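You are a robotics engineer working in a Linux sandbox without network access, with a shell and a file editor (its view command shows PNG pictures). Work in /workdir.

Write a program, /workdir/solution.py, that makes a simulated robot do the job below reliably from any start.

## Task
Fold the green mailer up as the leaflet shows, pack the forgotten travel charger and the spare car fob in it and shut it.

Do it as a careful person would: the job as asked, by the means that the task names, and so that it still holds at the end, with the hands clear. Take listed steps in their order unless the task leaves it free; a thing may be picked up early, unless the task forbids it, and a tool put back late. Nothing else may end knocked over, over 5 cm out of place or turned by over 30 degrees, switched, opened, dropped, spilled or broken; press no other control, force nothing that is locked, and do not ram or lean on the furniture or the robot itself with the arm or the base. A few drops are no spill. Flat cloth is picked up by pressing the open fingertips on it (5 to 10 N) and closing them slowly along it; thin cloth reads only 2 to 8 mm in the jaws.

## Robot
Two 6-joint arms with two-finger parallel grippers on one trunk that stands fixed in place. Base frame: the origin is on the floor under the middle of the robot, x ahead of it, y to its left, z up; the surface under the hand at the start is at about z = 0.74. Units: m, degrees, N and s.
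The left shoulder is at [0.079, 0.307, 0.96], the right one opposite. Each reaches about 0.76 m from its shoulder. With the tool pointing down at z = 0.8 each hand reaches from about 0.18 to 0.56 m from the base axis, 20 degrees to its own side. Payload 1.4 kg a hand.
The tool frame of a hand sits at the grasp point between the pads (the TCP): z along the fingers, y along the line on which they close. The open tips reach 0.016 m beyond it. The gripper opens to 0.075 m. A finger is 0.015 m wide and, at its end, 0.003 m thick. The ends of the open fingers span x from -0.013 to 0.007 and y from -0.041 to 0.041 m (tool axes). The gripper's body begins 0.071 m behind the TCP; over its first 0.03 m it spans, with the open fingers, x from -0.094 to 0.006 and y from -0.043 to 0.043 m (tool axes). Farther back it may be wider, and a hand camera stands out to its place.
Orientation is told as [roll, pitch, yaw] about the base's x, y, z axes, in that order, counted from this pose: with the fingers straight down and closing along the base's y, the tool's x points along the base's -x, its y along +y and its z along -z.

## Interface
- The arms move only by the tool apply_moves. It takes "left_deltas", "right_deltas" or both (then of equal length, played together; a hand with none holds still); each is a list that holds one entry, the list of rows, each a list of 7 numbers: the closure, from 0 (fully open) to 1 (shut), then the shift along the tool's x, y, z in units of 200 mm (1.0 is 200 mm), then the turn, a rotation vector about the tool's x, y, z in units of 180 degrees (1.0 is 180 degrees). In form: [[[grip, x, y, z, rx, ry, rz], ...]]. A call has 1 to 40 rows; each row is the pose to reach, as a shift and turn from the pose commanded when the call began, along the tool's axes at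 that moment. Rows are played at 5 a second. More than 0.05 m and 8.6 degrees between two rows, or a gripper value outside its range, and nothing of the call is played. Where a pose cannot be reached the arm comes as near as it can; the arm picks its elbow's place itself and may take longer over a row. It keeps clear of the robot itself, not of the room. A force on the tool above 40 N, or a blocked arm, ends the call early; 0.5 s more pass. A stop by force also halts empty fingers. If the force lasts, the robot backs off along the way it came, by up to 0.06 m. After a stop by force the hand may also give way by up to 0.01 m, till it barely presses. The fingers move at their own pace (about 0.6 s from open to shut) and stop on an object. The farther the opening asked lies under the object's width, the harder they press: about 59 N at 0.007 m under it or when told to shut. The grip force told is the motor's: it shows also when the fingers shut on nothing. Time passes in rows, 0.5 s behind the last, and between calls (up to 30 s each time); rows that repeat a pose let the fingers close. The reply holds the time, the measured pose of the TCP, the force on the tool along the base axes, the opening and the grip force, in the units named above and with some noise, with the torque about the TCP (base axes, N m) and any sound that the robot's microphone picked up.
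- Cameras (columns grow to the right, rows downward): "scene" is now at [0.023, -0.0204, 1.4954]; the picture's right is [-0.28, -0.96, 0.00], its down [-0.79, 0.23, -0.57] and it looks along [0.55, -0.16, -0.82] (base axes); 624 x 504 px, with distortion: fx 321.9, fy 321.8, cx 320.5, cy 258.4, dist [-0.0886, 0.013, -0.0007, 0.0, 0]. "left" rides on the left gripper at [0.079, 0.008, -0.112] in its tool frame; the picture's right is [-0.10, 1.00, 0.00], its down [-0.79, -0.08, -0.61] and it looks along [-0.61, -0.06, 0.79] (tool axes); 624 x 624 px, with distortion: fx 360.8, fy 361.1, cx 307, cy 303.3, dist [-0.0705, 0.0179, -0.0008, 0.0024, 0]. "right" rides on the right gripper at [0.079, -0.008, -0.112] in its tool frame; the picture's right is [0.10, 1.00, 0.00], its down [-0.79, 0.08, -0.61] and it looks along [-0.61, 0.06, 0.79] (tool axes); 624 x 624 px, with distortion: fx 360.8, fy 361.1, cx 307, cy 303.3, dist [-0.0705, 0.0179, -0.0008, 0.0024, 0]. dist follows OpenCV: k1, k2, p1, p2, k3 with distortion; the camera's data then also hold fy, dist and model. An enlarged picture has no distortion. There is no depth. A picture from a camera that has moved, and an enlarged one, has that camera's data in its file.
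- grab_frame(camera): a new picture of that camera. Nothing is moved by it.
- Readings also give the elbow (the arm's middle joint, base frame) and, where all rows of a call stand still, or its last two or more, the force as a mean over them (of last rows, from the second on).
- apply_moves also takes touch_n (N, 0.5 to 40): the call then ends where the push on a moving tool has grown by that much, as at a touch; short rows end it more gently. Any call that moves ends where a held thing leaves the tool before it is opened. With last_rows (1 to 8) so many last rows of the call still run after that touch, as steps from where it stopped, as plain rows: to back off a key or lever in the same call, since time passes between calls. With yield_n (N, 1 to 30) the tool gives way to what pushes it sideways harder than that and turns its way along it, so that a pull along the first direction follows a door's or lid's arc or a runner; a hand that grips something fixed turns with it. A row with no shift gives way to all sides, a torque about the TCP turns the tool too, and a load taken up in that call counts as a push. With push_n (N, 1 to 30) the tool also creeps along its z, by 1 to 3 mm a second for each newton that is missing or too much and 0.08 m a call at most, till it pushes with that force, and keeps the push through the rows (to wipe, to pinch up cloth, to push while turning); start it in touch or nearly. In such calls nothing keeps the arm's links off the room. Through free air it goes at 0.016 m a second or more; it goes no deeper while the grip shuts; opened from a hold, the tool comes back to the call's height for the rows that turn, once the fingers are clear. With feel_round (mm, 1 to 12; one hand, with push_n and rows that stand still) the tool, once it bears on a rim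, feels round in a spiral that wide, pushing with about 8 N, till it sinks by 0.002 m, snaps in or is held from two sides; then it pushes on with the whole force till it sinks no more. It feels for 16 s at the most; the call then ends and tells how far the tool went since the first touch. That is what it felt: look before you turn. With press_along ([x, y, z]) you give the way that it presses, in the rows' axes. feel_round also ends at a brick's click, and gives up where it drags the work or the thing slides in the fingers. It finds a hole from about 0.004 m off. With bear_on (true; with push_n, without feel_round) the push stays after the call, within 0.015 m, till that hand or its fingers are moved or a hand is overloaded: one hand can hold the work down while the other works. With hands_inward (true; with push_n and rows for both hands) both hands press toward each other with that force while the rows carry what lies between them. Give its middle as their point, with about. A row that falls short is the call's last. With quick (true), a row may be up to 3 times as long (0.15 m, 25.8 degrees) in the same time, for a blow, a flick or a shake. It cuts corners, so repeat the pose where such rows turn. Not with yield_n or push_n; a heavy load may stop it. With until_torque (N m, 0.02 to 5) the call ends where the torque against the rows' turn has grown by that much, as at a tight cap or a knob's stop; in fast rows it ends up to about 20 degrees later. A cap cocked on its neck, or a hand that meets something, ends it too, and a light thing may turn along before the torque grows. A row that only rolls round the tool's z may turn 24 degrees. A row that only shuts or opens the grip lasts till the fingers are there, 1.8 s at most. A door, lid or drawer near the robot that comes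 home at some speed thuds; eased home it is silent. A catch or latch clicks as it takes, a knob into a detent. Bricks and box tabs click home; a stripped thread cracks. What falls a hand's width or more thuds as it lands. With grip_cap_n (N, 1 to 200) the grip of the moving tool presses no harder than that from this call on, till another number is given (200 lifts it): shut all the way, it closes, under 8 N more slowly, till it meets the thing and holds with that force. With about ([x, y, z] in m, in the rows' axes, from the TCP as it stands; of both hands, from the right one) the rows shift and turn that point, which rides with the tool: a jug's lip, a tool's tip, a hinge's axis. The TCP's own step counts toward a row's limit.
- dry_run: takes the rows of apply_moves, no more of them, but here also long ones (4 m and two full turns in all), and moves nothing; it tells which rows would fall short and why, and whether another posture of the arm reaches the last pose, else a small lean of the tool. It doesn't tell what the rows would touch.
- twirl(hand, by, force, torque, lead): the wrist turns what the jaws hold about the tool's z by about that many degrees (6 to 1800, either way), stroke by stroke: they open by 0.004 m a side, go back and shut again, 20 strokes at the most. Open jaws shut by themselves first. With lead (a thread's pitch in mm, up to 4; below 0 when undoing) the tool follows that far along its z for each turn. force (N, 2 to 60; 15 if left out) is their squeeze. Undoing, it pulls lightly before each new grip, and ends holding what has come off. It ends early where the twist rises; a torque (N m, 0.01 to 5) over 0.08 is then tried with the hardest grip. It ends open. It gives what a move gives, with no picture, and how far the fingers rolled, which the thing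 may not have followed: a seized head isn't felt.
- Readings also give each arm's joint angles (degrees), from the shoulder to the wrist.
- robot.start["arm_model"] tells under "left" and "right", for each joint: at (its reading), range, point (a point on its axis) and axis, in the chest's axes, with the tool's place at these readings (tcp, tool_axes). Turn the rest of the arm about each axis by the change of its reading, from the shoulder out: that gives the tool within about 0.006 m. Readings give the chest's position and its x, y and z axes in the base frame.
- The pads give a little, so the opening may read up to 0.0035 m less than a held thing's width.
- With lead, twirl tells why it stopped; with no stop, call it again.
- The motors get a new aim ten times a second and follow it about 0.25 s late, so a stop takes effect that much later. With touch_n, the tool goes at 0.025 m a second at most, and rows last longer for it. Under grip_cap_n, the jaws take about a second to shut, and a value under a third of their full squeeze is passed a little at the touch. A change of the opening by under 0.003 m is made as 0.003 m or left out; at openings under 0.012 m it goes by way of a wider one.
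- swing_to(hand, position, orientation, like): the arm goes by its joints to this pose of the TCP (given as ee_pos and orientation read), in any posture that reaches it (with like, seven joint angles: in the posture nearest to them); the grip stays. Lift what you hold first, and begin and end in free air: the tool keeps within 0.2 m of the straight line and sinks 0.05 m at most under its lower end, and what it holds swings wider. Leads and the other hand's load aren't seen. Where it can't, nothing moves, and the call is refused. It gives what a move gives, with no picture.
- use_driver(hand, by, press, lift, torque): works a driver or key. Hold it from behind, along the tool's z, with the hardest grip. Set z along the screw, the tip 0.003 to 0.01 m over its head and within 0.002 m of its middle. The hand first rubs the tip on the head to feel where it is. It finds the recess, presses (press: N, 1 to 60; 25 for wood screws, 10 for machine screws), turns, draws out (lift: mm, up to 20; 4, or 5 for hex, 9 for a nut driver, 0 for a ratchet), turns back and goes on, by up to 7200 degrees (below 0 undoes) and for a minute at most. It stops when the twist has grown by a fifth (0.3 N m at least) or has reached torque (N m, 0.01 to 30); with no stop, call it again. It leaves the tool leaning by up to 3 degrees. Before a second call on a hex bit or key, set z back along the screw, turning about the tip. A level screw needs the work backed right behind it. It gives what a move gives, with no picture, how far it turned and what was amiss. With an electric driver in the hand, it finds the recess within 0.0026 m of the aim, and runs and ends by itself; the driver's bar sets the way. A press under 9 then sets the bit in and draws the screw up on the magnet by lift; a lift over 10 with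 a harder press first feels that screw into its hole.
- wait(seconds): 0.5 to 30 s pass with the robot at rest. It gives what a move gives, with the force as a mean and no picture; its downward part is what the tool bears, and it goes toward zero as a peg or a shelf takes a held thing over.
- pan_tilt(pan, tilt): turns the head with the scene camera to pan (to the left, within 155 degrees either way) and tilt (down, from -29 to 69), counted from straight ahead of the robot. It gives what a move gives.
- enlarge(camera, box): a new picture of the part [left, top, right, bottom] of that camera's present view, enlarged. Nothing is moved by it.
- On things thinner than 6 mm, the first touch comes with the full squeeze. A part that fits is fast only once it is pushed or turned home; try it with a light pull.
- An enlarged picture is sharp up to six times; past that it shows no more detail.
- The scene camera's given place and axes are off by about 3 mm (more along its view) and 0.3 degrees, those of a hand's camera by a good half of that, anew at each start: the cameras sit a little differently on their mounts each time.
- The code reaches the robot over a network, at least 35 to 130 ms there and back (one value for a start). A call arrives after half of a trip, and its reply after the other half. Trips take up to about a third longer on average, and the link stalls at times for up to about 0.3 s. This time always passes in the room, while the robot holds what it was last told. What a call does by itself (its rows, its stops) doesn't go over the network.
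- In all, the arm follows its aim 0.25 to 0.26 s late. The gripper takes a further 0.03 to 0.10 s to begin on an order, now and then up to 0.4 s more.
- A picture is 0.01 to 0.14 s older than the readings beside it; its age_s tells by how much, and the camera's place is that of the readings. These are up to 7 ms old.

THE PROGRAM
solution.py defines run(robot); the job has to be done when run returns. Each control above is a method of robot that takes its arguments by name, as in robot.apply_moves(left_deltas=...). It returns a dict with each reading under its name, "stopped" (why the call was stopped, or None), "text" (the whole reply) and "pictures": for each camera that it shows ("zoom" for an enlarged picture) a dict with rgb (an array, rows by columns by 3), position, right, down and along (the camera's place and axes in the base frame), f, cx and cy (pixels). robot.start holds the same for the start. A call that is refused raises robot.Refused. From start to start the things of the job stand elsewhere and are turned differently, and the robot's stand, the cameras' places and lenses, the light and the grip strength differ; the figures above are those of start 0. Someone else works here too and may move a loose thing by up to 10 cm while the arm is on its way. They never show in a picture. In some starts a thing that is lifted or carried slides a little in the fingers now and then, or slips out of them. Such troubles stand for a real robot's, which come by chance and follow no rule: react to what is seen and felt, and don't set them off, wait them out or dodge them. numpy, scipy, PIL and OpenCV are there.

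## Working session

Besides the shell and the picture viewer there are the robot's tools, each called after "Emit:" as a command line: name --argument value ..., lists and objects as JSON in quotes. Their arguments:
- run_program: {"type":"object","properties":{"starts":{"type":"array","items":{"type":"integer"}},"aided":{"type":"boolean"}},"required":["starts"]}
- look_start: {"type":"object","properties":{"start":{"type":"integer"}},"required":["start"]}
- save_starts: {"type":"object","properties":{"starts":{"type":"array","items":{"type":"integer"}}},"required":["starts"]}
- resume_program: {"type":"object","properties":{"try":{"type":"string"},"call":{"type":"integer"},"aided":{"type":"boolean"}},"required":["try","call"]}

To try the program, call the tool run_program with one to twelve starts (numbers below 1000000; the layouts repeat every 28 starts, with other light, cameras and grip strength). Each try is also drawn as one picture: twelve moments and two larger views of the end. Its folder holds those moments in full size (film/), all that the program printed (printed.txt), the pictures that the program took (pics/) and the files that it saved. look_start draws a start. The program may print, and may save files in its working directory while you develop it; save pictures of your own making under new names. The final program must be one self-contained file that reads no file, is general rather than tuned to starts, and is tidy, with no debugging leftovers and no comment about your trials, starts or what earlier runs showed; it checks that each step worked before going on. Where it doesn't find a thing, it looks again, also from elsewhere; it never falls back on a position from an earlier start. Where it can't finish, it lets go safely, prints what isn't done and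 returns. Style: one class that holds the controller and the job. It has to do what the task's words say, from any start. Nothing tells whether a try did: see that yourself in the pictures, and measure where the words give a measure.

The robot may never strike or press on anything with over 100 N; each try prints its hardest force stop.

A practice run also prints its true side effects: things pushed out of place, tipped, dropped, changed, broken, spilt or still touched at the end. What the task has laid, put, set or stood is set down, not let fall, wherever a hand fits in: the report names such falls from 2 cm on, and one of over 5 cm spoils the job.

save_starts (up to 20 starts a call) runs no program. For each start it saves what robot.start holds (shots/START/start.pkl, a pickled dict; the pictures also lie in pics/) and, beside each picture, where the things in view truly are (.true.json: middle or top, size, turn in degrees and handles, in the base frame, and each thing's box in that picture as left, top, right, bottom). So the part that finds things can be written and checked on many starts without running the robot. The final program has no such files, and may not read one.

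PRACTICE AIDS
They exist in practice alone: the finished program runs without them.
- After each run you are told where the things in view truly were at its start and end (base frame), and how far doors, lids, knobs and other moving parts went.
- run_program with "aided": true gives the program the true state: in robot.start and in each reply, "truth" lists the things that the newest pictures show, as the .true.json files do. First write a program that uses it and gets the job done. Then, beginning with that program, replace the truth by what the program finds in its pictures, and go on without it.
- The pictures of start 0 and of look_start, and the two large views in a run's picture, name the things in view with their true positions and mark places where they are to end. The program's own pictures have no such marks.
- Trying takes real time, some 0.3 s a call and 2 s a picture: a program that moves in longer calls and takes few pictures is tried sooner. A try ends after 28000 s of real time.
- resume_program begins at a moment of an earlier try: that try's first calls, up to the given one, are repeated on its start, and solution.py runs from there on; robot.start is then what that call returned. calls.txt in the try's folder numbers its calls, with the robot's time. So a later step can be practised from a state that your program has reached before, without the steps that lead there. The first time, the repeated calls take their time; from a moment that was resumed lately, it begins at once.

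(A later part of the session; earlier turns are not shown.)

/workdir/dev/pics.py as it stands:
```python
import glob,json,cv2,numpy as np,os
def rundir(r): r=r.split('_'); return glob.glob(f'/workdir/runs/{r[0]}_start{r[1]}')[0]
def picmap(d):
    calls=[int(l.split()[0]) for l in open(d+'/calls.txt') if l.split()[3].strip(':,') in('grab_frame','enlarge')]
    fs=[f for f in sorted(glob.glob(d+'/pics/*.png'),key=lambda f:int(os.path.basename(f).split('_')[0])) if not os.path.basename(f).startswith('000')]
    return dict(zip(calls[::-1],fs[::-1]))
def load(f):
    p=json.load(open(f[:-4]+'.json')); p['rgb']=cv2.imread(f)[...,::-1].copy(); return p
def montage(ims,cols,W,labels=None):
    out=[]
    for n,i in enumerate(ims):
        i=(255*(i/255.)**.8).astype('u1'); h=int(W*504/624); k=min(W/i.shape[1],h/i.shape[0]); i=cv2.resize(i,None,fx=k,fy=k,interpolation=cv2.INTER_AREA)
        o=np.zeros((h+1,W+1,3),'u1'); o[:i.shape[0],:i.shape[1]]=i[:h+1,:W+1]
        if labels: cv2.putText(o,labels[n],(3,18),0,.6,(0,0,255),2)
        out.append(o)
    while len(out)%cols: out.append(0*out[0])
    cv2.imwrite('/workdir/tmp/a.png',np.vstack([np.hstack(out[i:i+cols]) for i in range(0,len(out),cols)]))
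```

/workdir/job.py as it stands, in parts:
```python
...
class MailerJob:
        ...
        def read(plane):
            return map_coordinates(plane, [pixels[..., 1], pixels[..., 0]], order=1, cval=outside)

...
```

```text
truly, at the start (base frame, m): green mailer middle [0.517, -0.187, 0.741], turned 80.0 degrees; forgotten travel charger middle [0.419, 0.148, 0.75], turned -178.0 degrees; green mailer inside top [0.513, -0.186, 0.743], turned 80.0 degrees; spare car fob middle [0.56, -0.54, 0.748], turned 75.0 degrees; green mailer right lid wing middle [0.359, -0.046, 0.741], turned to 0.0 degrees (shut 90.0, open 0.0); green mailer tuck flap middle [0.255, -0.139, 0.741], turned to -0.0 degrees (shut 90.0, open 0.0); green mailer right back ear middle [0.45, -0.054, 0.741], turned to 0.0 degrees (shut 90.0, open 0.0); green mailer lid middle [0.34, -0.155, 0.741], turned to -0.0 degrees (shut 90.0, open 0.0); green mailer back wall middle [0.428, -0.17, 0.741], turned to -0.0 degrees (shut 90.0, open 0.0); green mailer right wall top middle [0.547, -0.023, 0.741], turned to 0.0 degrees (shut 90.0, open 0.0); green mailer right inner wall middle [0.554, 0.013, 0.741], turned to 0.0 degrees (shut 90.0, open 0.0); green mailer right outer wall middle [0.541, -0.059, 0.741], turned to -0.0 degrees (shut 90.0, open 0.0); green mailer left lid wing middle [0.32, -0.263, 0.741], turned to 0.0 degrees (shut 90.0, open 0.0); green mailer left inner wall middle [0.481, -0.387, 0.741], turned to 0.0 degrees (shut 90.0, open 0.0); green mailer left back ear middle [0.408, -0.287, 0.741], turned to 0.0 degrees (shut 90.0, open 0.0); green mailer left wall top middle [0.487, -0.351, 0.741], turned to 0.0 degrees (shut 90.0, open 0.0)
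truly, at the end (base frame, m): green mailer middle [0.414, -0.007, 0.741], turned -93.0 degrees; forgotten travel charger middle [0.417, 0.027, 0.753], turned 176.0 degrees; green mailer right wall top middle [0.409, -0.1, 0.809], turned to 87.9 degrees (shut 90.0, open 0.0); green mailer left wall top middle [0.42, 0.087, 0.809], turned to 90.2 degrees (shut 90.0, open 0.0); green mailer right front ear middle [0.377, -0.098, 0.774], turned to 89.5 degrees (shut 90.0, open 0.0); green mailer right outer wall middle [0.409, -0.103, 0.775], turned to 89.6 degrees (shut 90.0, open 0.0); green mailer left front ear middle [0.387, 0.088, 0.774], turned to 89.5 degrees (shut 90.0, open 0.0)
truly, parts that move: green mailer right lid wing turns from 90 (shut) to 0 (open) degrees: 0 at the start, 0 to 161.6 on the way, 93.7 at the end; green mailer tuck flap turns from 90 (shut) to 0 (open) degrees: -0 at the start, -0 to 124.4 on the way, 88.4 at the end; green mailer right back ear turns from 90 (shut) to 0 (open) degrees: 0 at the start, -8.4 to 159.1 on the way, 89.5 at the end; green mailer lid turns from 90 (shut) to 0 (open) degrees: -0 at the start, -2.5 to 91.3 on the way, 91.2 at the end; green mailer back wall turns from 90 (shut) to 0 (open) degrees: -0 at the start, -0.1 to 139.1 on the way, 91.1 at the end; green mailer right wall top turns from 90 (shut) to 0 (open) degrees: 0 at the start, -0.1 to 88.5 on the way, 87.9 at the end; green mailer right inner wall turns from 90 (shut) to 0 (open) degrees: 0 at the start, 0 to 106.3 on the way, 91.5 at the end; green mailer right outer wall turns from 90 (shut) to 0 (open) degrees: -0 at the start, -0 to 90.8 on the way, 89.6 at the end
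The mailer is folded, packed and shut.

start 3041: the program ran to its end; ended at 659 s after 583 calls; force stops 0; side effects: none; picture: runs/069_start3041/film.png
truly, at the start (base frame, m): green mailer middle [0.456, -0.157, 0.741], turned -103.0 degrees; forgotten travel charger middle [0.638, 0.025, 0.75], turned 27.0 degrees; green mailer inside top [0.46, -0.158, 0.743], turned -103.0 degrees; spare car fob middle [0.55, -0.478, 0.748], turned 73.0 degrees; green mailer right inner wall middle [0.409, -0.354, 0.741], turned to 0.0 degrees (shut 90.0, open 0.0); green mailer right wall top middle [0.418, -0.319, 0.741], turned to 0.0 degrees (shut 90.0, open 0.0); green mailer right front ear middle [0.341, -0.251, 0.741], turned to -0.0 degrees (shut 90.0, open 0.0); green mailer right outer wall middle [0.426, -0.283, 0.741], turned to -0.0 degrees (shut 90.0, open 0.0); green mailer left inner wall middle [0.503, 0.041, 0.741], turned to 0.0 degrees (shut 90.0, open 0.0)
truly, at the end (base frame, m): green mailer middle [0.381, -0.004, 0.741], turned -95.0 degrees; forgotten travel charger middle [0.383, 0.029, 0.753], turned 86.0 degrees; green mailer right wall top middle [0.374, -0.097, 0.808], turned to 90.4 degrees (shut 90.0, open 0.0); green mailer right outer wall middle [0.373, -0.1, 0.775], turned to 89.6 degrees (shut 90.0, open 0.0); green mailer right front ear middle [0.341, -0.094, 0.774], turned to 89.5 degrees (shut 90.0, open 0.0); green mailer left wall top middle [0.389, 0.089, 0.809], turned to 89.5 degrees (shut 90.0, open 0.0); green mailer right inner wall middle [0.374, -0.093, 0.775], turned to 88.9 degrees (shut 90.0, open 0.0); green mailer left front ear middle [0.357, 0.092, 0.774], turned to 89.5 degrees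 (shut 90.0, open 0.0); green mailer right lid wing middle [0.376, -0.087, 0.781], turned to 93.6 degrees (shut 90.0, open 0.0); green mailer left outer wall middle [0.39, 0.092, 0.775], turned to 89.6 degrees (shut 90.0, open 0.0)
truly, parts that move: green mailer right inner wall turns from 90 (shut) to 0 (open) degrees: 0 at the start, 0 to 107.8 on the way, 88.9 at the end; green mailer right wall top turns from 90 (shut) to 0 (open) degrees: 0 at the start, -0.1 to 98.9 on the way, 90.4 at the end; green mailer right front ear turns from 90 (shut) to 0 (open) degrees: -0 at the start, -7.9 to 149.8 on the way, 89.5 at the end; green mailer right outer wall turns from 90 (shut) to 0 (open) degrees: -0 at the start, -0.7 to 90.4 on the way, 89.6 at the end; green mailer left inner wall turns from 90 (shut) to 0 (open) degrees: 0 at the start, 0 to 112.2 on the way, 89.9 at the end; green mailer right back ear turns from 90 (shut) to 0 (open) degrees: 0 at the start, -8.8 to 168.1 on the way, 89.5 at the end; green mailer front wall turns from 90 (shut) to 0 (open) degrees: 0 at the start, 0 to 138.9 on the way, 89.2 at the end; green mailer right lid wing turns from 90 (shut) to 0 (open) degrees: 0 at the start, 0 to 164.2 on the way, 93.6 at the end
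The mailer is folded, packed and shut.

start 3042: the program ran to its end; ended at 728 s after 609 calls; force stops 0; side effects: none; picture: runs/069_start3042/film.png
truly, at the start (base frame, m): green mailer middle [0.409, 0.051, 0.741], turned -76.0 degrees; forgotten travel charger middle [0.367, 0.365, 0.75], turned -59.0 degrees; green mailer inside top [0.413, 0.052, 0.743], turned -76.0 degrees; spare car fob middle [0.568, -0.32, 0.748], turned 73.0 degrees; green mailer left front ear middle [0.294, 0.145, 0.741], turned to -0.0 degrees (shut 90.0, open 0.0); green mailer left outer wall middle [0.378, 0.177, 0.741], turned to -0.0 degrees (shut 90.0, open 0.0); green mailer left wall top middle [0.369, 0.213, 0.741], turned to 0.0 degrees (shut 90.0, open 0.0); green mailer left inner wall middle [0.36, 0.248, 0.741], turned to 0.0 degrees (shut 90.0, open 0.0); green mailer front wall middle [0.321, 0.03, 0.741], turned to 0.0 degrees (shut 90.0, open 0.0); green mailer left back ear middle [0.468, 0.188, 0.741], turned to 0.0 degrees (shut 90.0, open 0.0); green mailer back wall middle [0.497, 0.073, 0.741], turned to -0.0 degrees (shut 90.0, open 0.0); green mailer right front ear middle [0.35, -0.085, 0.741], turned to -0.0 degrees (shut 90.0, open 0.0); green mailer left lid wing middle [0.558, 0.201, 0.741], turned to 0.0 degrees (shut 90.0, open 0.0); green mailer right outer wall middle [0.44, -0.075, 0.741], turned to -0.0 degrees (shut 90.0, open 0.0); green mailer lid middle [0.584, 0.094, 0.741], turned to -0.0 degrees (shut 90.0, open 0.0); green mailer right back ear middle [0.524, -0.043, 0.741], turned to 0.0 degrees (shut 90.0, open 0.0)
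truly, at the end (base frame, m): green mailer middle [0.414, 0.002, 0.741], turned -94.0 degrees; forgotten travel charger middle [0.426, 0.032, 0.753], turned -4.0 degrees; green mailer right wall top middle [0.408, -0.091, 0.809], turned to 89.1 degrees (shut 90.0, open 0.0); green mailer left wall top middle [0.421, 0.095, 0.808], turned to 90.5 degrees (shut 90.0, open 0.0); green mailer left front ear middle [0.389, 0.097, 0.774], turned to 89.5 degrees (shut 90.0, open 0.0); green mailer right front ear middle [0.375, -0.089, 0.774], turned to 89.5 degrees (shut 90.0, open 0.0); green mailer right outer wall middle [0.407, -0.095, 0.775], turned to 89.6 degrees (shut 90.0, open 0.0)
truly, parts that move: green mailer left front ear turns from 90 (shut) to 0 (open) degrees: -0 at the start, -7.1 to 145.6 on the way, 89.5 at the end; green mailer left outer wall turns from 90 (shut) to 0 (open) degrees: -0 at the start, -0 to 90.4 on the way, 89.6 at the end; green mailer left wall top turns from 90 (shut) to 0 (open) degrees: 0 at the start, -0.1 to 98.1 on the way, 90.5 at the end; green mailer left inner wall turns from 90 (shut) to 0 (open) degrees: 0 at the start, 0 to 105.6 on the way, 88.9 at the end; green mailer front wall turns from 90 (shut) to 0 (open) degrees: 0 at the start, 0 to 138.5 on the way, 89.2 at the end; green mailer left back ear turns from 90 (shut) to 0 (open) degrees: 0 at the start, -8.2 to 156.8 on the way, 89.5 at the end; green mailer back wall turns from 90 (shut) to 0 (open) degrees: -0 at the start, -0 to 139 on the way, 91.1 at the end; green mailer right front ear turns from 90 (shut) to 0 (open) degrees: -0 at the start, -7.1 to 143.7 on the way, 89.5 at the end
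The mailer is folded, packed and shut.

start 3043: the program ran to its end; ended at 684 s after 630 calls; force stops 0; side effects: none; picture: runs/069_start3043/film.png
truly, at the start (base frame, m): green mailer middle [0.415, 0.056, 0.741], turned -68.0 degrees; forgotten travel charger middle [0.576, 0.324, 0.75], turned -160.0 degrees; green mailer inside top [0.419, 0.057, 0.743], turned -68.0 degrees; spare car fob middle [0.543, -0.279, 0.748], turned -150.0 degrees; green mailer left inner wall middle [0.339, 0.244, 0.741], turned to 0.0 degrees (shut 90.0, open 0.0); green mailer left wall top middle [0.352, 0.21, 0.741], turned to 0.0 degrees (shut 90.0, open 0.0); green mailer left outer wall middle [0.366, 0.176, 0.741], turned to -0.0 degrees (shut 90.0, open 0.0); green mailer left back ear middle [0.454, 0.199, 0.741], turned to 0.0 degrees (shut 90.0, open 0.0); green mailer right front ear middle [0.376, -0.088, 0.741], turned to -0.0 degrees (shut 90.0, open 0.0); green mailer right inner wall middle [0.491, -0.133, 0.741], turned to 0.0 degrees (shut 90.0, open 0.0)
truly, at the end (base frame, m): green mailer middle [0.397, 0.004, 0.741], turned -95.0 degrees; forgotten travel charger middle [0.399, 0.04, 0.753], turned 173.0 degrees; green mailer left wall top middle [0.405, 0.097, 0.809], turned to 90.2 degrees (shut 90.0, open 0.0); green mailer left front ear middle [0.373, 0.099, 0.774], turned to 89.5 degrees (shut 90.0, open 0.0); green mailer right wall top middle [0.389, -0.089, 0.809], turned to 89.9 degrees (shut 90.0, open 0.0); green mailer left outer wall middle [0.406, 0.1, 0.775], turned to 89.6 degrees (shut 90.0, open 0.0)
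truly, parts that move: green mailer left inner wall turns from 90 (shut) to 0 (open) degrees: 0 at the start, 0 to 108.4 on the way, 89.2 at the end; green mailer left wall top turns from 90 (shut) to 0 (open) degrees: 0 at the start, -0.1 to 98.3 on the way, 90.2 at the end; green mailer left outer wall turns from 90 (shut) to 0 (open) degrees: -0 at the start, -0 to 90.4 on the way, 89.6 at the end; green mailer left back ear turns from 90 (shut) to 0 (open) degrees: 0 at the start, -6.2 to 162.7 on the way, 89.5 at the end; green mailer right front ear turns from 90 (shut) to 0 (open) degrees: -0 at the start, -8.9 to 143.5 on the way, 89.5 at the end; green mailer right inner wall turns from 90 (shut) to 0 (open) degrees: 0 at the start, 0 to 108.9 on the way, 89.5 at the end; green mailer left front ear turns from 90 (shut) to 0 (open) degrees: -0 at the start, -8.9 to 147.2 on the way, 89.5 at the end; green mailer left lid wing turns from 90 (shut) to 0 (open) degrees: 0 at the start, 0 to 160.6 on the way, 93.3 at the end
pack the fob: the fob is no longer where it was seen
The mailer is folded, packed and shut.

start 3044: the program ran to its end; ended at 686 s after 594 calls; force stops 0; side effects: none; picture: runs/069_start3044/film.png
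truly, at the start (base frame, m): green mailer middle [0.491, -0.108, 0.741], turned -115.0 degrees; forgotten travel charger middle [0.435, 0.179, 0.75], turned -70.0 degrees; green mailer inside top [0.494, -0.11, 0.743], turned -115.0 degrees; spare car fob middle [0.652, -0.384, 0.748], turned -28.0 degrees; green mailer right inner wall middle [0.406, -0.293, 0.741], turned to 0.0 degrees (shut 90.0, open 0.0); green mailer right wall top middle [0.421, -0.26, 0.741], turned to 0.0 degrees (shut 90.0, open 0.0); green mailer right outer wall middle [0.437, -0.226, 0.741], turned to -0.0 degrees (shut 90.0, open 0.0); green mailer right front ear middle [0.36, -0.178, 0.741], turned to -0.0 degrees (shut 90.0, open 0.0)
truly, at the end (base frame, m): green mailer middle [0.404, 0.002, 0.741], turned -94.0 degrees; forgotten travel charger middle [0.411, 0.032, 0.753], turned -5.0 degrees; green mailer left wall top middle [0.411, 0.095, 0.809], turned to 89.9 degrees (shut 90.0, open 0.0); green mailer left front ear middle [0.378, 0.097, 0.774], turned to 89.5 degrees (shut 90.0, open 0.0); green mailer right wall top middle [0.397, -0.091, 0.809], turned to 90.0 degrees (shut 90.0, open 0.0); green mailer left outer wall middle [0.411, 0.098, 0.775], turned to 89.6 degrees (shut 90.0, open 0.0)
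truly, parts that move: green mailer right inner wall turns from 90 (shut) to 0 (open) degrees: 0 at the start, 0 to 108.8 on the way, 89.4 at the end; green mailer right wall top turns from 90 (shut) to 0 (open) degrees: 0 at the start, 0 to 98 on the way, 90 at the end; green mailer right outer wall turns from 90 (shut) to 0 (open) degrees: -0 at the start, -0.9 to 90.4 on the way, 89.6 at the end; green mailer right front ear turns from 90 (shut) to 0 (open) degrees: -0 at the start, -6.3 to 149.9 on the way, 89.5 at the end; green mailer right back ear turns from 90 (shut) to 0 (open) degrees: 0 at the start, -7.8 to 161 on the way, 89.5 at the end; green mailer right lid wing turns from 90 (shut) to 0 (open) degrees: 0 at the start, 0 to 163.1 on the way, 95.1 at the end; green mailer left front ear turns from 90 (shut) to 0 (open) degrees: -0 at the start, -6.3 to 145.4 on the way, 89.5 at the end; green mailer front wall turns from 90 (shut) to 0 (open) degrees: 0 at the start, 0 to 138 on the way, 89.2 at the end
pack the fob: the fob is no longer where it was seen
The mailer is folded, packed and shut.

start 3045: the program ran to its end; ended at 634 s after 590 calls; force stops 0; side effects: none; picture: runs/069_start3045/film.png
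truly, at the start (base frame, m): green mailer middle [0.38, -0.139, 0.741], turned -124.0 degrees; forgotten travel charger middle [0.421, 0.26, 0.75], turned 148.0 degrees; green mailer inside top [0.383, -0.141, 0.743], turned -124.0 degrees; spare car fob middle [0.568, -0.428, 0.748], turned 42.0 degrees; green mailer right outer wall middle [0.307, -0.247, 0.741], turned to -0.0 degrees (shut 90.0, open 0.0); green mailer right wall top middle [0.286, -0.277, 0.741], turned to 0.0 degrees (shut 90.0, open 0.0); green mailer right front ear middle [0.239, -0.187, 0.741], turned to -0.0 degrees (shut 90.0, open 0.0); green mailer right back ear middle [0.388, -0.288, 0.741], turned to 0.0 degrees (shut 90.0, open 0.0); green mailer right inner wall middle [0.266, -0.307, 0.741], turned to 0.0 degrees (shut 90.0, open 0.0); green mailer front wall middle [0.305, -0.088, 0.741], turned to 0.0 degrees (shut 90.0, open 0.0); green mailer back wall middle [0.455, -0.19, 0.741], turned to -0.0 degrees (shut 90.0, open 0.0); green mailer right lid wing middle [0.468, -0.332, 0.741], turned to 0.0 degrees (shut 90.0, open 0.0); green mailer lid middle [0.529, -0.24, 0.741], turned to -0.0 degrees (shut 90.0, open 0.0); green mailer left outer wall middle [0.453, -0.032, 0.741], turned to -0.0 degrees (shut 90.0, open 0.0); green mailer left front ear middle [0.372, 0.009, 0.741], turned to -0.0 degrees (shut 90.0, open 0.0); green mailer left back ear middle [0.521, -0.091, 0.741], turned to 0.0 degrees (shut 90.0, open 0.0)
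truly, at the end (base frame, m): green mailer middle [0.404, -0.006, 0.741], turned -94.0 degrees; forgotten travel charger middle [0.407, 0.025, 0.753], turned 177.0 degrees; green mailer right wall top middle [0.398, -0.099, 0.809], turned to 90.1 degrees (shut 90.0, open 0.0); green mailer right front ear middle [0.366, -0.097, 0.774], turned to 89.5 degrees (shut 90.0, open 0.0); green mailer right outer wall middle [0.398, -0.102, 0.775], turned to 89.6 degrees (shut 90.0, open 0.0); green mailer right inner wall middle [0.398, -0.095, 0.776], turned to 89.3 degrees (shut 90.0, open 0.0); green mailer right lid wing middle [0.4, -0.089, 0.781], turned to 94.4 degrees (shut 90.0, open 0.0); green mailer left wall top middle [0.41, 0.087, 0.809], turned to 89.6 degrees (shut 90.0, open 0.0)
truly, parts that move: green mailer right outer wall turns from 90 (shut) to 0 (open) degrees: -0 at the start, -0 to 90.4 on the way, 89.6 at the end; green mailer right wall top turns from 90 (shut) to 0 (open) degrees: 0 at the start, -0.1 to 98.2 on the way, 90.1 at the end; green mailer right front ear turns from 90 (shut) to 0 (open) degrees: -0 at the start, -11.7 to 148.8 on the way, 89.5 at the end; green mailer right back ear turns from 90 (shut) to 0 (open) degrees: 0 at the start, -8.8 to 162.1 on the way, 89.5 at the end; green mailer right inner wall turns from 90 (shut) to 0 (open) degrees: 0 at the start, 0 to 107.2 on the way, 89.3 at the end; green mailer front wall turns from 90 (shut) to 0 (open) degrees: 0 at the start, 0 to 140.7 on the way, 89.3 at the end; green mailer back wall turns from 90 (shut) to 0 (open) degrees: -0 at the start, -0 to 139.3 on the way, 91.1 at the end; green mailer right lid wing turns from 90 (shut) to 0 (open) degrees: 0 at the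 start, 0 to 162.3 on the way, 94.4 at the end
pack the fob: the fob is no longer where it was seen
The mailer is folded, packed and shut.

start 3046: the program ran to its end; ended at 686 s after 590 calls; force stops 0; side effects: none; picture: runs/069_start3046/film.png
truly, at the start (base frame, m): green mailer middle [0.488, -0.028, 0.741], turned -128.0 degrees; forgotten travel charger middle [0.447, 0.319, 0.75], turned -61.0 degrees; green mailer inside top [0.491, -0.03, 0.743], turned -128.0 degrees; spare car fob middle [0.514, -0.342, 0.748], turned -69.0 degrees; green mailer front wall middle [0.417, 0.029, 0.741], turned to 0.0 degrees (shut 90.0, open 0.0); green mailer right front ear middle [0.344, -0.065, 0.741], turned to -0.0 degrees (shut 90.0, open 0.0); green mailer left front ear middle [0.491, 0.121, 0.741], turned to -0.0 degrees (shut 90.0, open 0.0); green mailer right outer wall middle [0.408, -0.13, 0.741], turned to -0.0 degrees (shut 90.0, open 0.0); green mailer right wall top middle [0.385, -0.159, 0.741], turned to 0.0 degrees (shut 90.0, open 0.0); green mailer right inner wall middle [0.362, -0.187, 0.741], turned to 0.0 degrees (shut 90.0, open 0.0); green mailer left outer wall middle [0.569, 0.074, 0.741], turned to -0.0 degrees (shut 90.0, open 0.0); green mailer left wall top middle [0.592, 0.103, 0.741], turned to 0.0 degrees (shut 90.0, open 0.0); green mailer back wall middle [0.56, -0.084, 0.741], turned to -0.0 degrees (shut 90.0, open 0.0); green mailer right back ear middle [0.485, -0.176, 0.741], turned to 0.0 degrees (shut 90.0, open 0.0); green mailer left inner wall middle [0.614, 0.132, 0.741], turned to 0.0 degrees (shut 90.0, open 0.0); green mailer right lid wing middle [0.562, -0.226, 0.741], turned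 to 0.0 degrees (shut 90.0, open 0.0)
truly, at the end (base frame, m): green mailer middle [0.407, 0.0, 0.741], turned -94.0 degrees; forgotten travel charger middle [0.416, 0.027, 0.753], turned -4.0 degrees; green mailer right wall top middle [0.4, -0.093, 0.809], turned to 89.9 degrees (shut 90.0, open 0.0); green mailer left wall top middle [0.413, 0.093, 0.809], turned to 89.8 degrees (shut 90.0, open 0.0); green mailer left front ear middle [0.381, 0.095, 0.774], turned to 89.5 degrees (shut 90.0, open 0.0); green mailer right front ear middle [0.368, -0.091, 0.774], turned to 89.5 degrees (shut 90.0, open 0.0); green mailer right outer wall middle [0.4, -0.096, 0.775], turned to 89.6 degrees (shut 90.0, open 0.0)
truly, parts that move: green mailer front wall turns from 90 (shut) to 0 (open) degrees: 0 at the start, 0 to 139.5 on the way, 89.2 at the end; green mailer right front ear turns from 90 (shut) to 0 (open) degrees: -0 at the start, -9.2 to 148.9 on the way, 89.5 at the end; green mailer left front ear turns from 90 (shut) to 0 (open) degrees: -0 at the start, -9.2 to 146.3 on the way, 89.5 at the end; green mailer right outer wall turns from 90 (shut) to 0 (open) degrees: -0 at the start, -0 to 90.4 on the way, 89.6 at the end; green mailer right wall top turns from 90 (shut) to 0 (open) degrees: 0 at the start, -0.1 to 98 on the way, 89.9 at the end; green mailer right inner wall turns from 90 (shut) to 0 (open) degrees: 0 at the start, 0 to 107.3 on the way, 89.5 at the end; green mailer left outer wall turns from 90 (shut) to 0 (open) degrees: -0 at the start, -0 to 91.4 on the way, 89.6 at the end; green mailer left wall top turns from 90 (shut) to 0 (open) degrees: 0 at the start, -0.1 to 91 on the way, 89.8 at the end
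The mailer is folded, packed and shut.

start 3048: the program ran to its end; ended at 735 s after 640 calls; force stops 0; side effects: none; picture: runs/069_start3048/film.png
truly, at the start (base frame, m): green mailer middle [0.463, -0.147, 0.741], turned -64.0 degrees; forgotten travel charger middle [0.503, 0.228, 0.75], turned 48.0 degrees; green mailer inside top [0.467, -0.146, 0.743], turned -64.0 degrees; green mailer front wall middle [0.382, -0.188, 0.741], turned to 0.0 degrees (shut 90.0, open 0.0); green mailer right front ear middle [0.436, -0.293, 0.741], turned to -0.0 degrees (shut 90.0, open 0.0); green mailer left front ear middle [0.331, -0.081, 0.741], turned to -0.0 degrees (shut 90.0, open 0.0); green mailer right outer wall middle [0.521, -0.264, 0.741], turned to -0.0 degrees (shut 90.0, open 0.0); green mailer right wall top middle [0.537, -0.297, 0.741], turned to 0.0 degrees (shut 90.0, open 0.0); green mailer left outer wall middle [0.406, -0.031, 0.741], turned to -0.0 degrees (shut 90.0, open 0.0); green mailer right inner wall middle [0.554, -0.329, 0.741], turned to 0.0 degrees (shut 90.0, open 0.0); green mailer left wall top middle [0.39, 0.002, 0.741], turned to 0.0 degrees (shut 90.0, open 0.0); green mailer back wall middle [0.545, -0.107, 0.741], turned to -0.0 degrees (shut 90.0, open 0.0); green mailer right back ear middle [0.596, -0.214, 0.741], turned to 0.0 degrees (shut 90.0, open 0.0); green mailer left inner wall middle [0.373, 0.035, 0.741], turned to 0.0 degrees (shut 90.0, open 0.0); green mailer left back ear middle [0.491, -0.001, 0.741], turned to 0.0 degrees (shut 90.0, open 0.0)
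truly, at the end (base frame, m): green mailer middle [0.405, -0.003, 0.741], turned -95.0 degrees; forgotten travel charger middle [0.408, 0.027, 0.753], turned -5.0 degrees; green mailer right wall top middle [0.396, -0.096, 0.809], turned to 89.8 degrees (shut 90.0, open 0.0); green mailer left wall top middle [0.413, 0.089, 0.809], turned to 90.1 degrees (shut 90.0, open 0.0); green mailer right front ear middle [0.364, -0.093, 0.774], turned to 89.5 degrees (shut 90.0, open 0.0); green mailer right outer wall middle [0.396, -0.1, 0.775], turned to 89.6 degrees (shut 90.0, open 0.0); green mailer left front ear middle [0.381, 0.092, 0.774], turned to 89.5 degrees (shut 90.0, open 0.0); green mailer right inner wall middle [0.396, -0.092, 0.776], turned to 89.6 degrees (shut 90.0, open 0.0); green mailer left outer wall middle [0.414, 0.093, 0.775], turned to 89.6 degrees (shut 90.0, open 0.0)
truly, parts that move: green mailer front wall turns from 90 (shut) to 0 (open) degrees: 0 at the start, 0 to 139.3 on the way, 89.3 at the end; green mailer right front ear turns from 90 (shut) to 0 (open) degrees: -0 at the start, -8.8 to 146.2 on the way, 89.5 at the end; green mailer left front ear turns from 90 (shut) to 0 (open) degrees: -0 at the start, -8.8 to 149.8 on the way, 89.5 at the end; green mailer right outer wall turns from 90 (shut) to 0 (open) degrees: -0 at the start, -0 to 90.8 on the way, 89.6 at the end; green mailer right wall top turns from 90 (shut) to 0 (open) degrees: 0 at the start, -0.1 to 91.1 on the way, 89.8 at the end; green mailer left outer wall turns from 90 (shut) to 0 (open) degrees: -0 at the start, -0.5 to 90.4 on the way, 89.6 at the end; green mailer right inner wall turns from 90 (shut) to 0 (open) degrees: 0 at the start, 0 to 111.9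 on the way, 89.6 at the end; green mailer left wall top turns from 90 (shut) to 0 (open) degrees: 0 at the start, 0 to 98.1 on the way, 90.1 at the end
pack the charger: the charger is no longer where it was seen
The mailer is folded, packed and shut.

start 3049: the program ran to its end; ended at 637 s after 578 calls; force stops 0; side effects: none; picture: runs/069_start3049/film.png
truly, at the start (base frame, m): green mailer middle [0.382, -0.028, 0.741], turned -100.0 degrees; forgotten travel charger middle [0.438, 0.339, 0.75], turned -173.0 degrees; green mailer inside top [0.386, -0.029, 0.743], turned -100.0 degrees; spare car fob middle [0.584, -0.323, 0.748], turned -15.0 degrees; green mailer left front ear middle [0.315, 0.105, 0.741], turned to -0.0 degrees (shut 90.0, open 0.0); green mailer left outer wall middle [0.405, 0.1, 0.741], turned to -0.0 degrees (shut 90.0, open 0.0); green mailer left wall top middle [0.412, 0.136, 0.741], turned to 0.0 degrees (shut 90.0, open 0.0); green mailer left inner wall middle [0.418, 0.172, 0.741], turned to 0.0 degrees (shut 90.0, open 0.0); green mailer front wall middle [0.293, -0.012, 0.741], turned to 0.0 degrees (shut 90.0, open 0.0); green mailer left back ear middle [0.491, 0.073, 0.741], turned to 0.0 degrees (shut 90.0, open 0.0); green mailer back wall middle [0.472, -0.044, 0.741], turned to -0.0 degrees (shut 90.0, open 0.0); green mailer right front ear middle [0.273, -0.128, 0.741], turned to -0.0 degrees (shut 90.0, open 0.0); green mailer right inner wall middle [0.346, -0.228, 0.741], turned to 0.0 degrees (shut 90.0, open 0.0); green mailer left lid wing middle [0.579, 0.048, 0.741], turned to 0.0 degrees (shut 90.0, open 0.0); green mailer right outer wall middle [0.359, -0.156, 0.741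], turned to -0.0 degrees (shut 90.0, open 0.0); green mailer right wall top middle [0.352, -0.192, 0.741], turned to 0.0 degrees (shut 90.0, open 0.0)
truly, at the end (base frame, m): green mailer middle [0.391, -0.002, 0.741], turned -94.0 degrees; forgotten travel charger middle [0.397, 0.027, 0.753], turned 175.0 degrees; green mailer right wall top middle [0.384, -0.095, 0.809], turned to 89.9 degrees (shut 90.0, open 0.0); green mailer left wall top middle [0.398, 0.091, 0.809], turned to 90.3 degrees (shut 90.0, open 0.0); green mailer left front ear middle [0.365, 0.094, 0.774], turned to 89.5 degrees (shut 90.0, open 0.0); green mailer right outer wall middle [0.384, -0.098, 0.775], turned to 89.6 degrees (shut 90.0, open 0.0); green mailer right front ear middle [0.352, -0.092, 0.774], turned to 89.5 degrees (shut 90.0, open 0.0); green mailer left outer wall middle [0.398, 0.095, 0.775], turned to 89.6 degrees (shut 90.0, open 0.0); green mailer right inner wall middle [0.385, -0.091, 0.776], turned to 89.4 degrees (shut 90.0, open 0.0); green mailer left inner wall middle [0.397, 0.088, 0.776], turned to 89.1 degrees (shut 90.0, open 0.0)
truly, parts that move: green mailer left front ear turns from 90 (shut) to 0 (open) degrees: -0 at the start, -10.5 to 149.4 on the way, 89.5 at the end; green mailer left outer wall turns from 90 (shut) to 0 (open) degrees: -0 at the start, -0 to 90.9 on the way, 89.6 at the end; green mailer left wall top turns from 90 (shut) to 0 (open) degrees: 0 at the start, 0 to 91 on the way, 90.3 at the end; green mailer left inner wall turns from 90 (shut) to 0 (open) degrees: 0 at the start, 0 to 106 on the way, 89.1 at the end; green mailer front wall turns from 90 (shut) to 0 (open) degrees: 0 at the start, 0 to 140.1 on the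 way, 89.2 at the end; green mailer left back ear turns from 90 (shut) to 0 (open) degrees: 0 at the start, -7 to 163.4 on the way, 89.5 at the end; green mailer back wall turns from 90 (shut) to 0 (open) degrees: -0 at the start, -0 to 138.4 on the way, 91.1 at the end; green mailer right front ear turns from 90 (shut) to 0 (open) degrees: -0 at the start, -10.5 to 148.2 on the way, 89.5 at the end
The mailer is folded, packed and shut.
```

```bash
cd /workdir; cp solution.py tmp/fallback_069.py; ls runs/069_start3039/film; cat > tmp/j3.py <<'X'
import sys; sys.path[:0]=['/workdir','/workdir/dev','/workdir/tmp']
from pics import *
ds=sorted(glob.glob(f'runs/{sys.argv[1]}_start*')); ims=[];L=[]
for d in ds:
    fs=sorted(glob.glob(d+'/pics/*_zoom.png'),key=lambda f:int(os.path.basename(f).split('_')[0]))
    sc=sorted(glob.glob(d+'/pics/*_scene.png'),key=lambda f:int(os.path.basename(f).split('_')[0])); n=int(os.path.basename(sc[-1]).split('_')[0])
    after=[f for f in fs if int(os.path.basename(f).split('_')[0])>n]
    F=[json.load(open(f[:-4]+'.json'))['f'] for f in after[:8]]
    k=[i for i in range(1,len(F)) if F[i]>1.15*F[i-1]][-1]
    ims+= [cv2.imread(after[k]),cv2.imread(fs[-1])]; L+=[d[-4:]+' packed',d[-4:]+' end']
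montage(ims,6,325,L)
X
python3 tmp/j3.py 069
```

```text
00_0s.png
01_28s.png
02_57s.png
03_81s.png
04_114s.png
05_165s.png
06_233s.png
07_332s.png
08_435s.png
09_485s.png
10_567s.png
11_642s.png
```

View /workdir/tmp/a.png

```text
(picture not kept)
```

```bash
cd /workdir; sed -n '/def roll_side/,/def bend_wing/p' job.py; grep -n "    def " src/e_fold*
```

```text
    def roll_side(self, hand):
        """Stands a side up, rolls its inner wall over the ears and presses it home."""
        def come_to(way):
            self.move({hand: [shifted(backed(way, 70), 15, 0, 25), backed(way, 70), way]})

        holder = OTHER[hand]
        self.hold(holder, "lid")
        names = [f"{hand} {part}" for part in SIDE_PARTS]
        doubled = {f"{hand} {part}": angle for part, angle in DOUBLED.items()}
        found = vec(*map(self.mailer.get, names))
        stages = [stage for stage in ROLL if sum(stage[-1][0]) > found.sum() + 10] or ROLL[-1:]
        if found[0] < 14:
            self.get_under_side(hand)
        elif found[0] > 80:
            come_to(shifted(ASTRIDE_SIDE, 0, 0, 5)._replace(gap=50))
            stages = []
        elif found[1] + found[2] > 78:
            come_to(self.outside_wall(found[0], 62, 20, clear=10))
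            self.stand_side_up(hand, found[0])
            stages = ROLL[-1:]
        else:
            come_to(self.behind_side(found, *stages[0][0][1:-1], 0, 10))
        for stage in stages:
            path = [self.behind_side(np.maximum(angles, found), *manner) for angles, *manner in stage]
            self.mailer.update(zip(names, np.maximum(found, sprung_back(stage[-1][0]))))
            self.move({hand: path}, np.interp(sum(stage[0][0]), (30, 180), (100, 60)), glide=True)
            if np.linalg.norm(self.where(hand, path[-1].point).at - path[-1].at) > 18:
                raise RuntimeError("the side wall jams")
        stand_up = spin(U, 89.5 - self.mailer["back"])
        self.move({holder: [turned(self.held.way, stand_up, (0, HALF_DEPTH, 0))]}, 60, self.held.frame)
        self.press_rim(hand)
        self.mailer.update(doubled, front=88, back=88)
        self.let_go(hand, "double wall", LIGHT_GRIP)
        self.look({names[0]: (0, 92)})
        if self.mailer[names[0]] < 84:
            raise RuntimeError("the tabs do not hold the side wall")
        self.mailer.update(doubled)
        self.fixed.update(doubled)
        self.rolled.add(hand)

    def press_rim(self, hand):
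        """Squeezes the double wall shut and leans on its rim with the palm, once more after both tabs have
        clicked. As they may go home unheard, it does so five times at most."""
        self.clicks = 0
        for force in (19, 23, 24, 24, 24):
            clicked = self.clicks >= 2
            self.move({hand: [ASTRIDE_SIDE] * 2})
            if not self.holds_card(hand) or self.width(hand) < 2 * CARD:
                raise RuntimeError("the jaws have not shut on a double wall")
            palm = Way(self.where(hand, PALM).at * (1, 1, 0) + 70 * UP, tool(-90, 48), 0, PALM)
            self.move({hand: [palm._replace(force=-share * force * UP) for share in (0, 0, 0.4, 1, 1, 1)]}, 60,
                      squeeze=5, partly=True)
            if clicked:
                return
            self.move({hand: [palm, shifted(palm, 0, 0, 10)._replace(gap=20)]}, 80, squeeze=5)

    # ------------------------------------------------------------------ the lid

    def bend_wing(self, hand, extra):
3:    def drag(self):
32:    def pry(self, hand, edge, roll):
35:        def edge_finger(u, z, force=(0, 0, 0), tilt=10):
38:        def pinning_finger(tilt, gap, width, force):
60:    def wedge(self, hand, flap, edge, v=0):
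69:    def pin_base(self, hand, way, force):
74:    def behind_wall(angles, distance, tilt, force=0.0, v=0):
79:    def overbend_wall(self, hand, tilts, distance, v=0):
81:        def pushes(angles, effort):
90:    def raise_back_wall(self):
95:        def free(u, z, tilt, lean=0):
115:    def over_lid():
120:    def raise_front_wall(self):
131:    def turn_round(self):
140:    def holds_card(self, hand):
146:    def pinch(self, hand, way, frame=None):
152:    def held_slope(self):
157:    def pinch_front_wall(self, hand):
158:        def at(slope):
165:    def pinch_lid(self, hand):
172:    def draw_to_goal(self, hand, way):
178:    def hold(self, hand, part):
193:    def let_go(self, hand, part, squeeze=FULL_GRIP):
201:    def release(self):
209:    def overbend_flap(self, hand, hinge, facing, reach, top, effort):
212:        def push(angle, force=0.0, distance=0.0):
227:    def fold_ear(self, hand, wall, extra):
234:    def behind_side(angles, tilt, lean, gap, force, clear=0.0):
242:    def get_under_side(self, hand):
252:    def outside_wall(angle, tilt, lean, force=0.0, gap=OPEN, clear=0.0):
258:    def stand_side_up(self, hand, outer):
265:    def roll_side(self, hand):
267:        def come_to(way):
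305:    def press_rim(self, hand):
323:    def bend_wing(self, hand, extra):
327:    def kink_tuck(self, hand):
331:        def at(angle, gap=0, force=(0, 0, 0)):
347:    def on_tuck(lid, tuck, distance, force=0.0, clear=0.0):
354:    def on_tuck_edge(lid, tuck, force=0.0, clear=0.0):
363:    def backstop(force=0.0, clear=0.0, height=0.0):
367:    def set_backstop(self, hand):
370:    def clear_backstop(self, hand):
374:    def train_lid(self, hand):
376:        def pushes(first, last):
392:    def curl_tuck(self, hand):
408:    def astride_tuck(lid, tuck, distance, force=0.0, gap=OPEN, down=0.0, clear=0.0):
414:    def tuck_in(self, hand):
434:    def draw_nearer(self):
436:        def behind(clear=0.0, height=0.0):
447:    def press_lid(self, hand):
448:        def on_top(lid, force=0.0, clear=0.0):
459:    def work_on_lid(self, hand):
```

```bash
cd /workdir; python3 - <<'X'
import glob,re
rows=[]
for d in sorted(glob.glob('/workdir/runs/0[56][0-9]_start*')):
    try: L=open(d+'/log.txt').read().split('\n')
    except: continue
    if int(d.split('/')[-1][:3])<55: continue
    end=[l for l in L if ' END ' in l]
    if not end: continue
    T={k:float(v) for k,v in re.findall(r"'([a-z ]+)': (?:np.float64\()?(-?[\d.]+)",end[0])}
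    side=None; c={}
    for l in L:
        m=re.search('=== (.*) \(wall',l)
        if m: side=m[1].split()[3] if m[1].startswith('roll in') else None
        if side and 'heard' in l: c[side]=c.get(side,0)+l.count('click')
        elif side: c.setdefault(side,0)
    for s in c:
        if T.get(s+' outer',0)>85 and T.get(s+' rim',0)>60: rows.append((T[s+' rim'],T[s+' inner'],c[s],d.split('/')[-1],s))
rows.sort()
print(len(rows)); print(*rows[:28],sep='\n')
X
```

```text
108
(76.8, 102.5, 2, '056_start162', 'left')
(77.0, 102.3, 2, '056_start156', 'right')
(77.5, 101.7, 2, '055_start123', 'right')
(77.6, 101.7, 2, '055_start118', 'right')
(77.9, 101.3, 2, '056_start166', 'left')
(78.1, 101.1, 2, '056_start159', 'right')
(78.5, 100.7, 2, '056_start161', 'left')
(78.6, 100.6, 2, '064_start206', 'right')
(79.0, 100.2, 2, '060_start220', 'right')
(79.0, 100.3, 2, '057_start194', 'left')
(79.1, 100.2, 2, '064_start216', 'left')
(79.3, 100.0, 2, '064_start207', 'right')
(80.5, 98.8, 2, '064_start200', 'left')
(80.7, 98.6, 2, '064_start324', 'right')
(80.8, 98.5, 2, '055_start112', 'left')
(80.8, 98.5, 2, '057_start187', 'right')
(81.1, 98.2, 2, '060_start200', 'left')
(81.2, 98.1, 2, '057_start173', 'left')
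(81.3, 98.0, 2, '060_start208', 'left')
(81.6, 97.7, 2, '060_start206', 'left')
(81.6, 97.7, 2, '060_start216', 'left')
(81.7, 97.6, 2, '055_start119', 'right')
(81.7, 97.7, 2, '055_start124', 'left')
(82.0, 97.3, 2, '057_start185', 'left')
(82.1, 97.2, 2, '057_start173', 'right')
(82.2, 97.1, 2, '060_start206', 'right')
(82.5, 96.8, 2, '060_start204', 'left')
(82.7, 96.7, 2, '064_start216', 'right')<stdin>:12: SyntaxWarning: invalid escape sequence '\('
```

```bash
cd /workdir; python3 - <<'X'
import ast,re,tokenize,io,collections
s=open('solution.py').read(); t=ast.parse(s)
names=collections.Counter(x.string for x in tokenize.generate_tokens(io.StringIO(s).readline) if x.type==tokenize.NAME)
defs=[n.name for n in ast.walk(t) if isinstance(n,(ast.FunctionDef,ast.ClassDef))]+[x.id for n in t.body if isinstance(n,ast.Assign) for a in n.targets for x in ast.walk(a) if isinstance(x,ast.Name)]
print('unused',[d for d in defs if names[d]<2])
for f in ast.walk(t):
    if isinstance(f,ast.FunctionDef):
        used={n.id for n in ast.walk(f) if isinstance(n,ast.Name) and isinstance(n.ctx,ast.Load)}
        st={n.id for n in ast.walk(f) if isinstance(n,ast.Name) and isinstance(n.ctx,ast.Store)}|{a.arg for a in f.args.args}
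        u=st-used-{'_','self'}
        if u: print(f.name,u)
print('classes',[n.name for n in ast.walk(t) if isinstance(n,ast.ClassDef)],'top functions',[n.name for n in t.body if isinstance(n,ast.FunctionDef)])
print('lines',s.count('\n'))
X
grep -n -i -E "open\(|pickle|truth|json|imread|imwrite|\btrial|run 0|start [0-9]|debug|TODO" solution.py; grep -n "print(" solution.py | cut -c1-120; grep -n "# " solution.py | grep -v -- "-----" | sed 's/^\([0-9]*\):.*# /\1 /' | cut -c1-130; cmp job.py solution.py && echo same
```

```text
unused ['__init__']
classes ['MailerJob'] top functions ['vec', 'unit', 'wrap', 'heading', 'bearing', 'spin', 'turn_of', 'tool', 'shifted', 'backed', 'turned', 'mirrored', 'along_chain', 'sprung_back', 'on_lid', 'cut_pattern', 'run']
lines 1627
732:            def misses(trial):
733:                return np.sum((edges - self.mark_pixels(view, trial, chosen, points)) * normal, axis=1)
762:        trials = [dict(flat, yaw=yaw, **dict(zip("xy", middle - 49 * heading(yaw + 90))))
764:        state = max(trials, key=lambda trial: self.likeness(view, trial, False))
418:                print(f"while putting an item back, {trouble}")
427:                print(f"while drawing back, {trouble}")
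1604:                print(f"{step.what}: {trouble}")
1620:            print("The mailer is folded, packed and shut.")
1622:            print(f"Not done: {doing} and all after it ({trouble}).")
21 the frame of a mailer that faces the robot from its foot
23 the fingertips lie this far beyond the TCP
24 the edge of the gripper's body between the fingers' roots, on the camera's side
28 the entries of a joint reading that belong to real joints
29 of these joints, in N mm per radian
34 the hand's turns at which an item fits between the jaws
36 A waypoint: `point` of the tool is to be `at` a place and to push there with `force`.
41 Poses (u, v, z and the arguments of `tool`) from which the hands' cameras look at the flat mailer.
162 outside the lid
172 The stages in which a side is rolled in. Each entry holds the angles of its parts, then the hand's tilt
173 and lean, the gap of the jaws and their push.
179 The stages in which the tuck flap is pushed in: the angles of the lid and the flap, the near finger's distance
180 from the crease, the hand's push on the flap, the jaws' gap, and the far finger's push down on the lid.
196 joints, stand, camera shift and turn
198 the Hold by which one hand keeps the mailer in place for the other
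199 hand -> the waypoint at which it took the item that it carries
207 the sides whose inner wall has been rolled in
208 the creases that are out of sight and no longer move
229 a fully folded elbow brings the forearm onto the upper arm
1092 the fingers travel a little in vain
same
```

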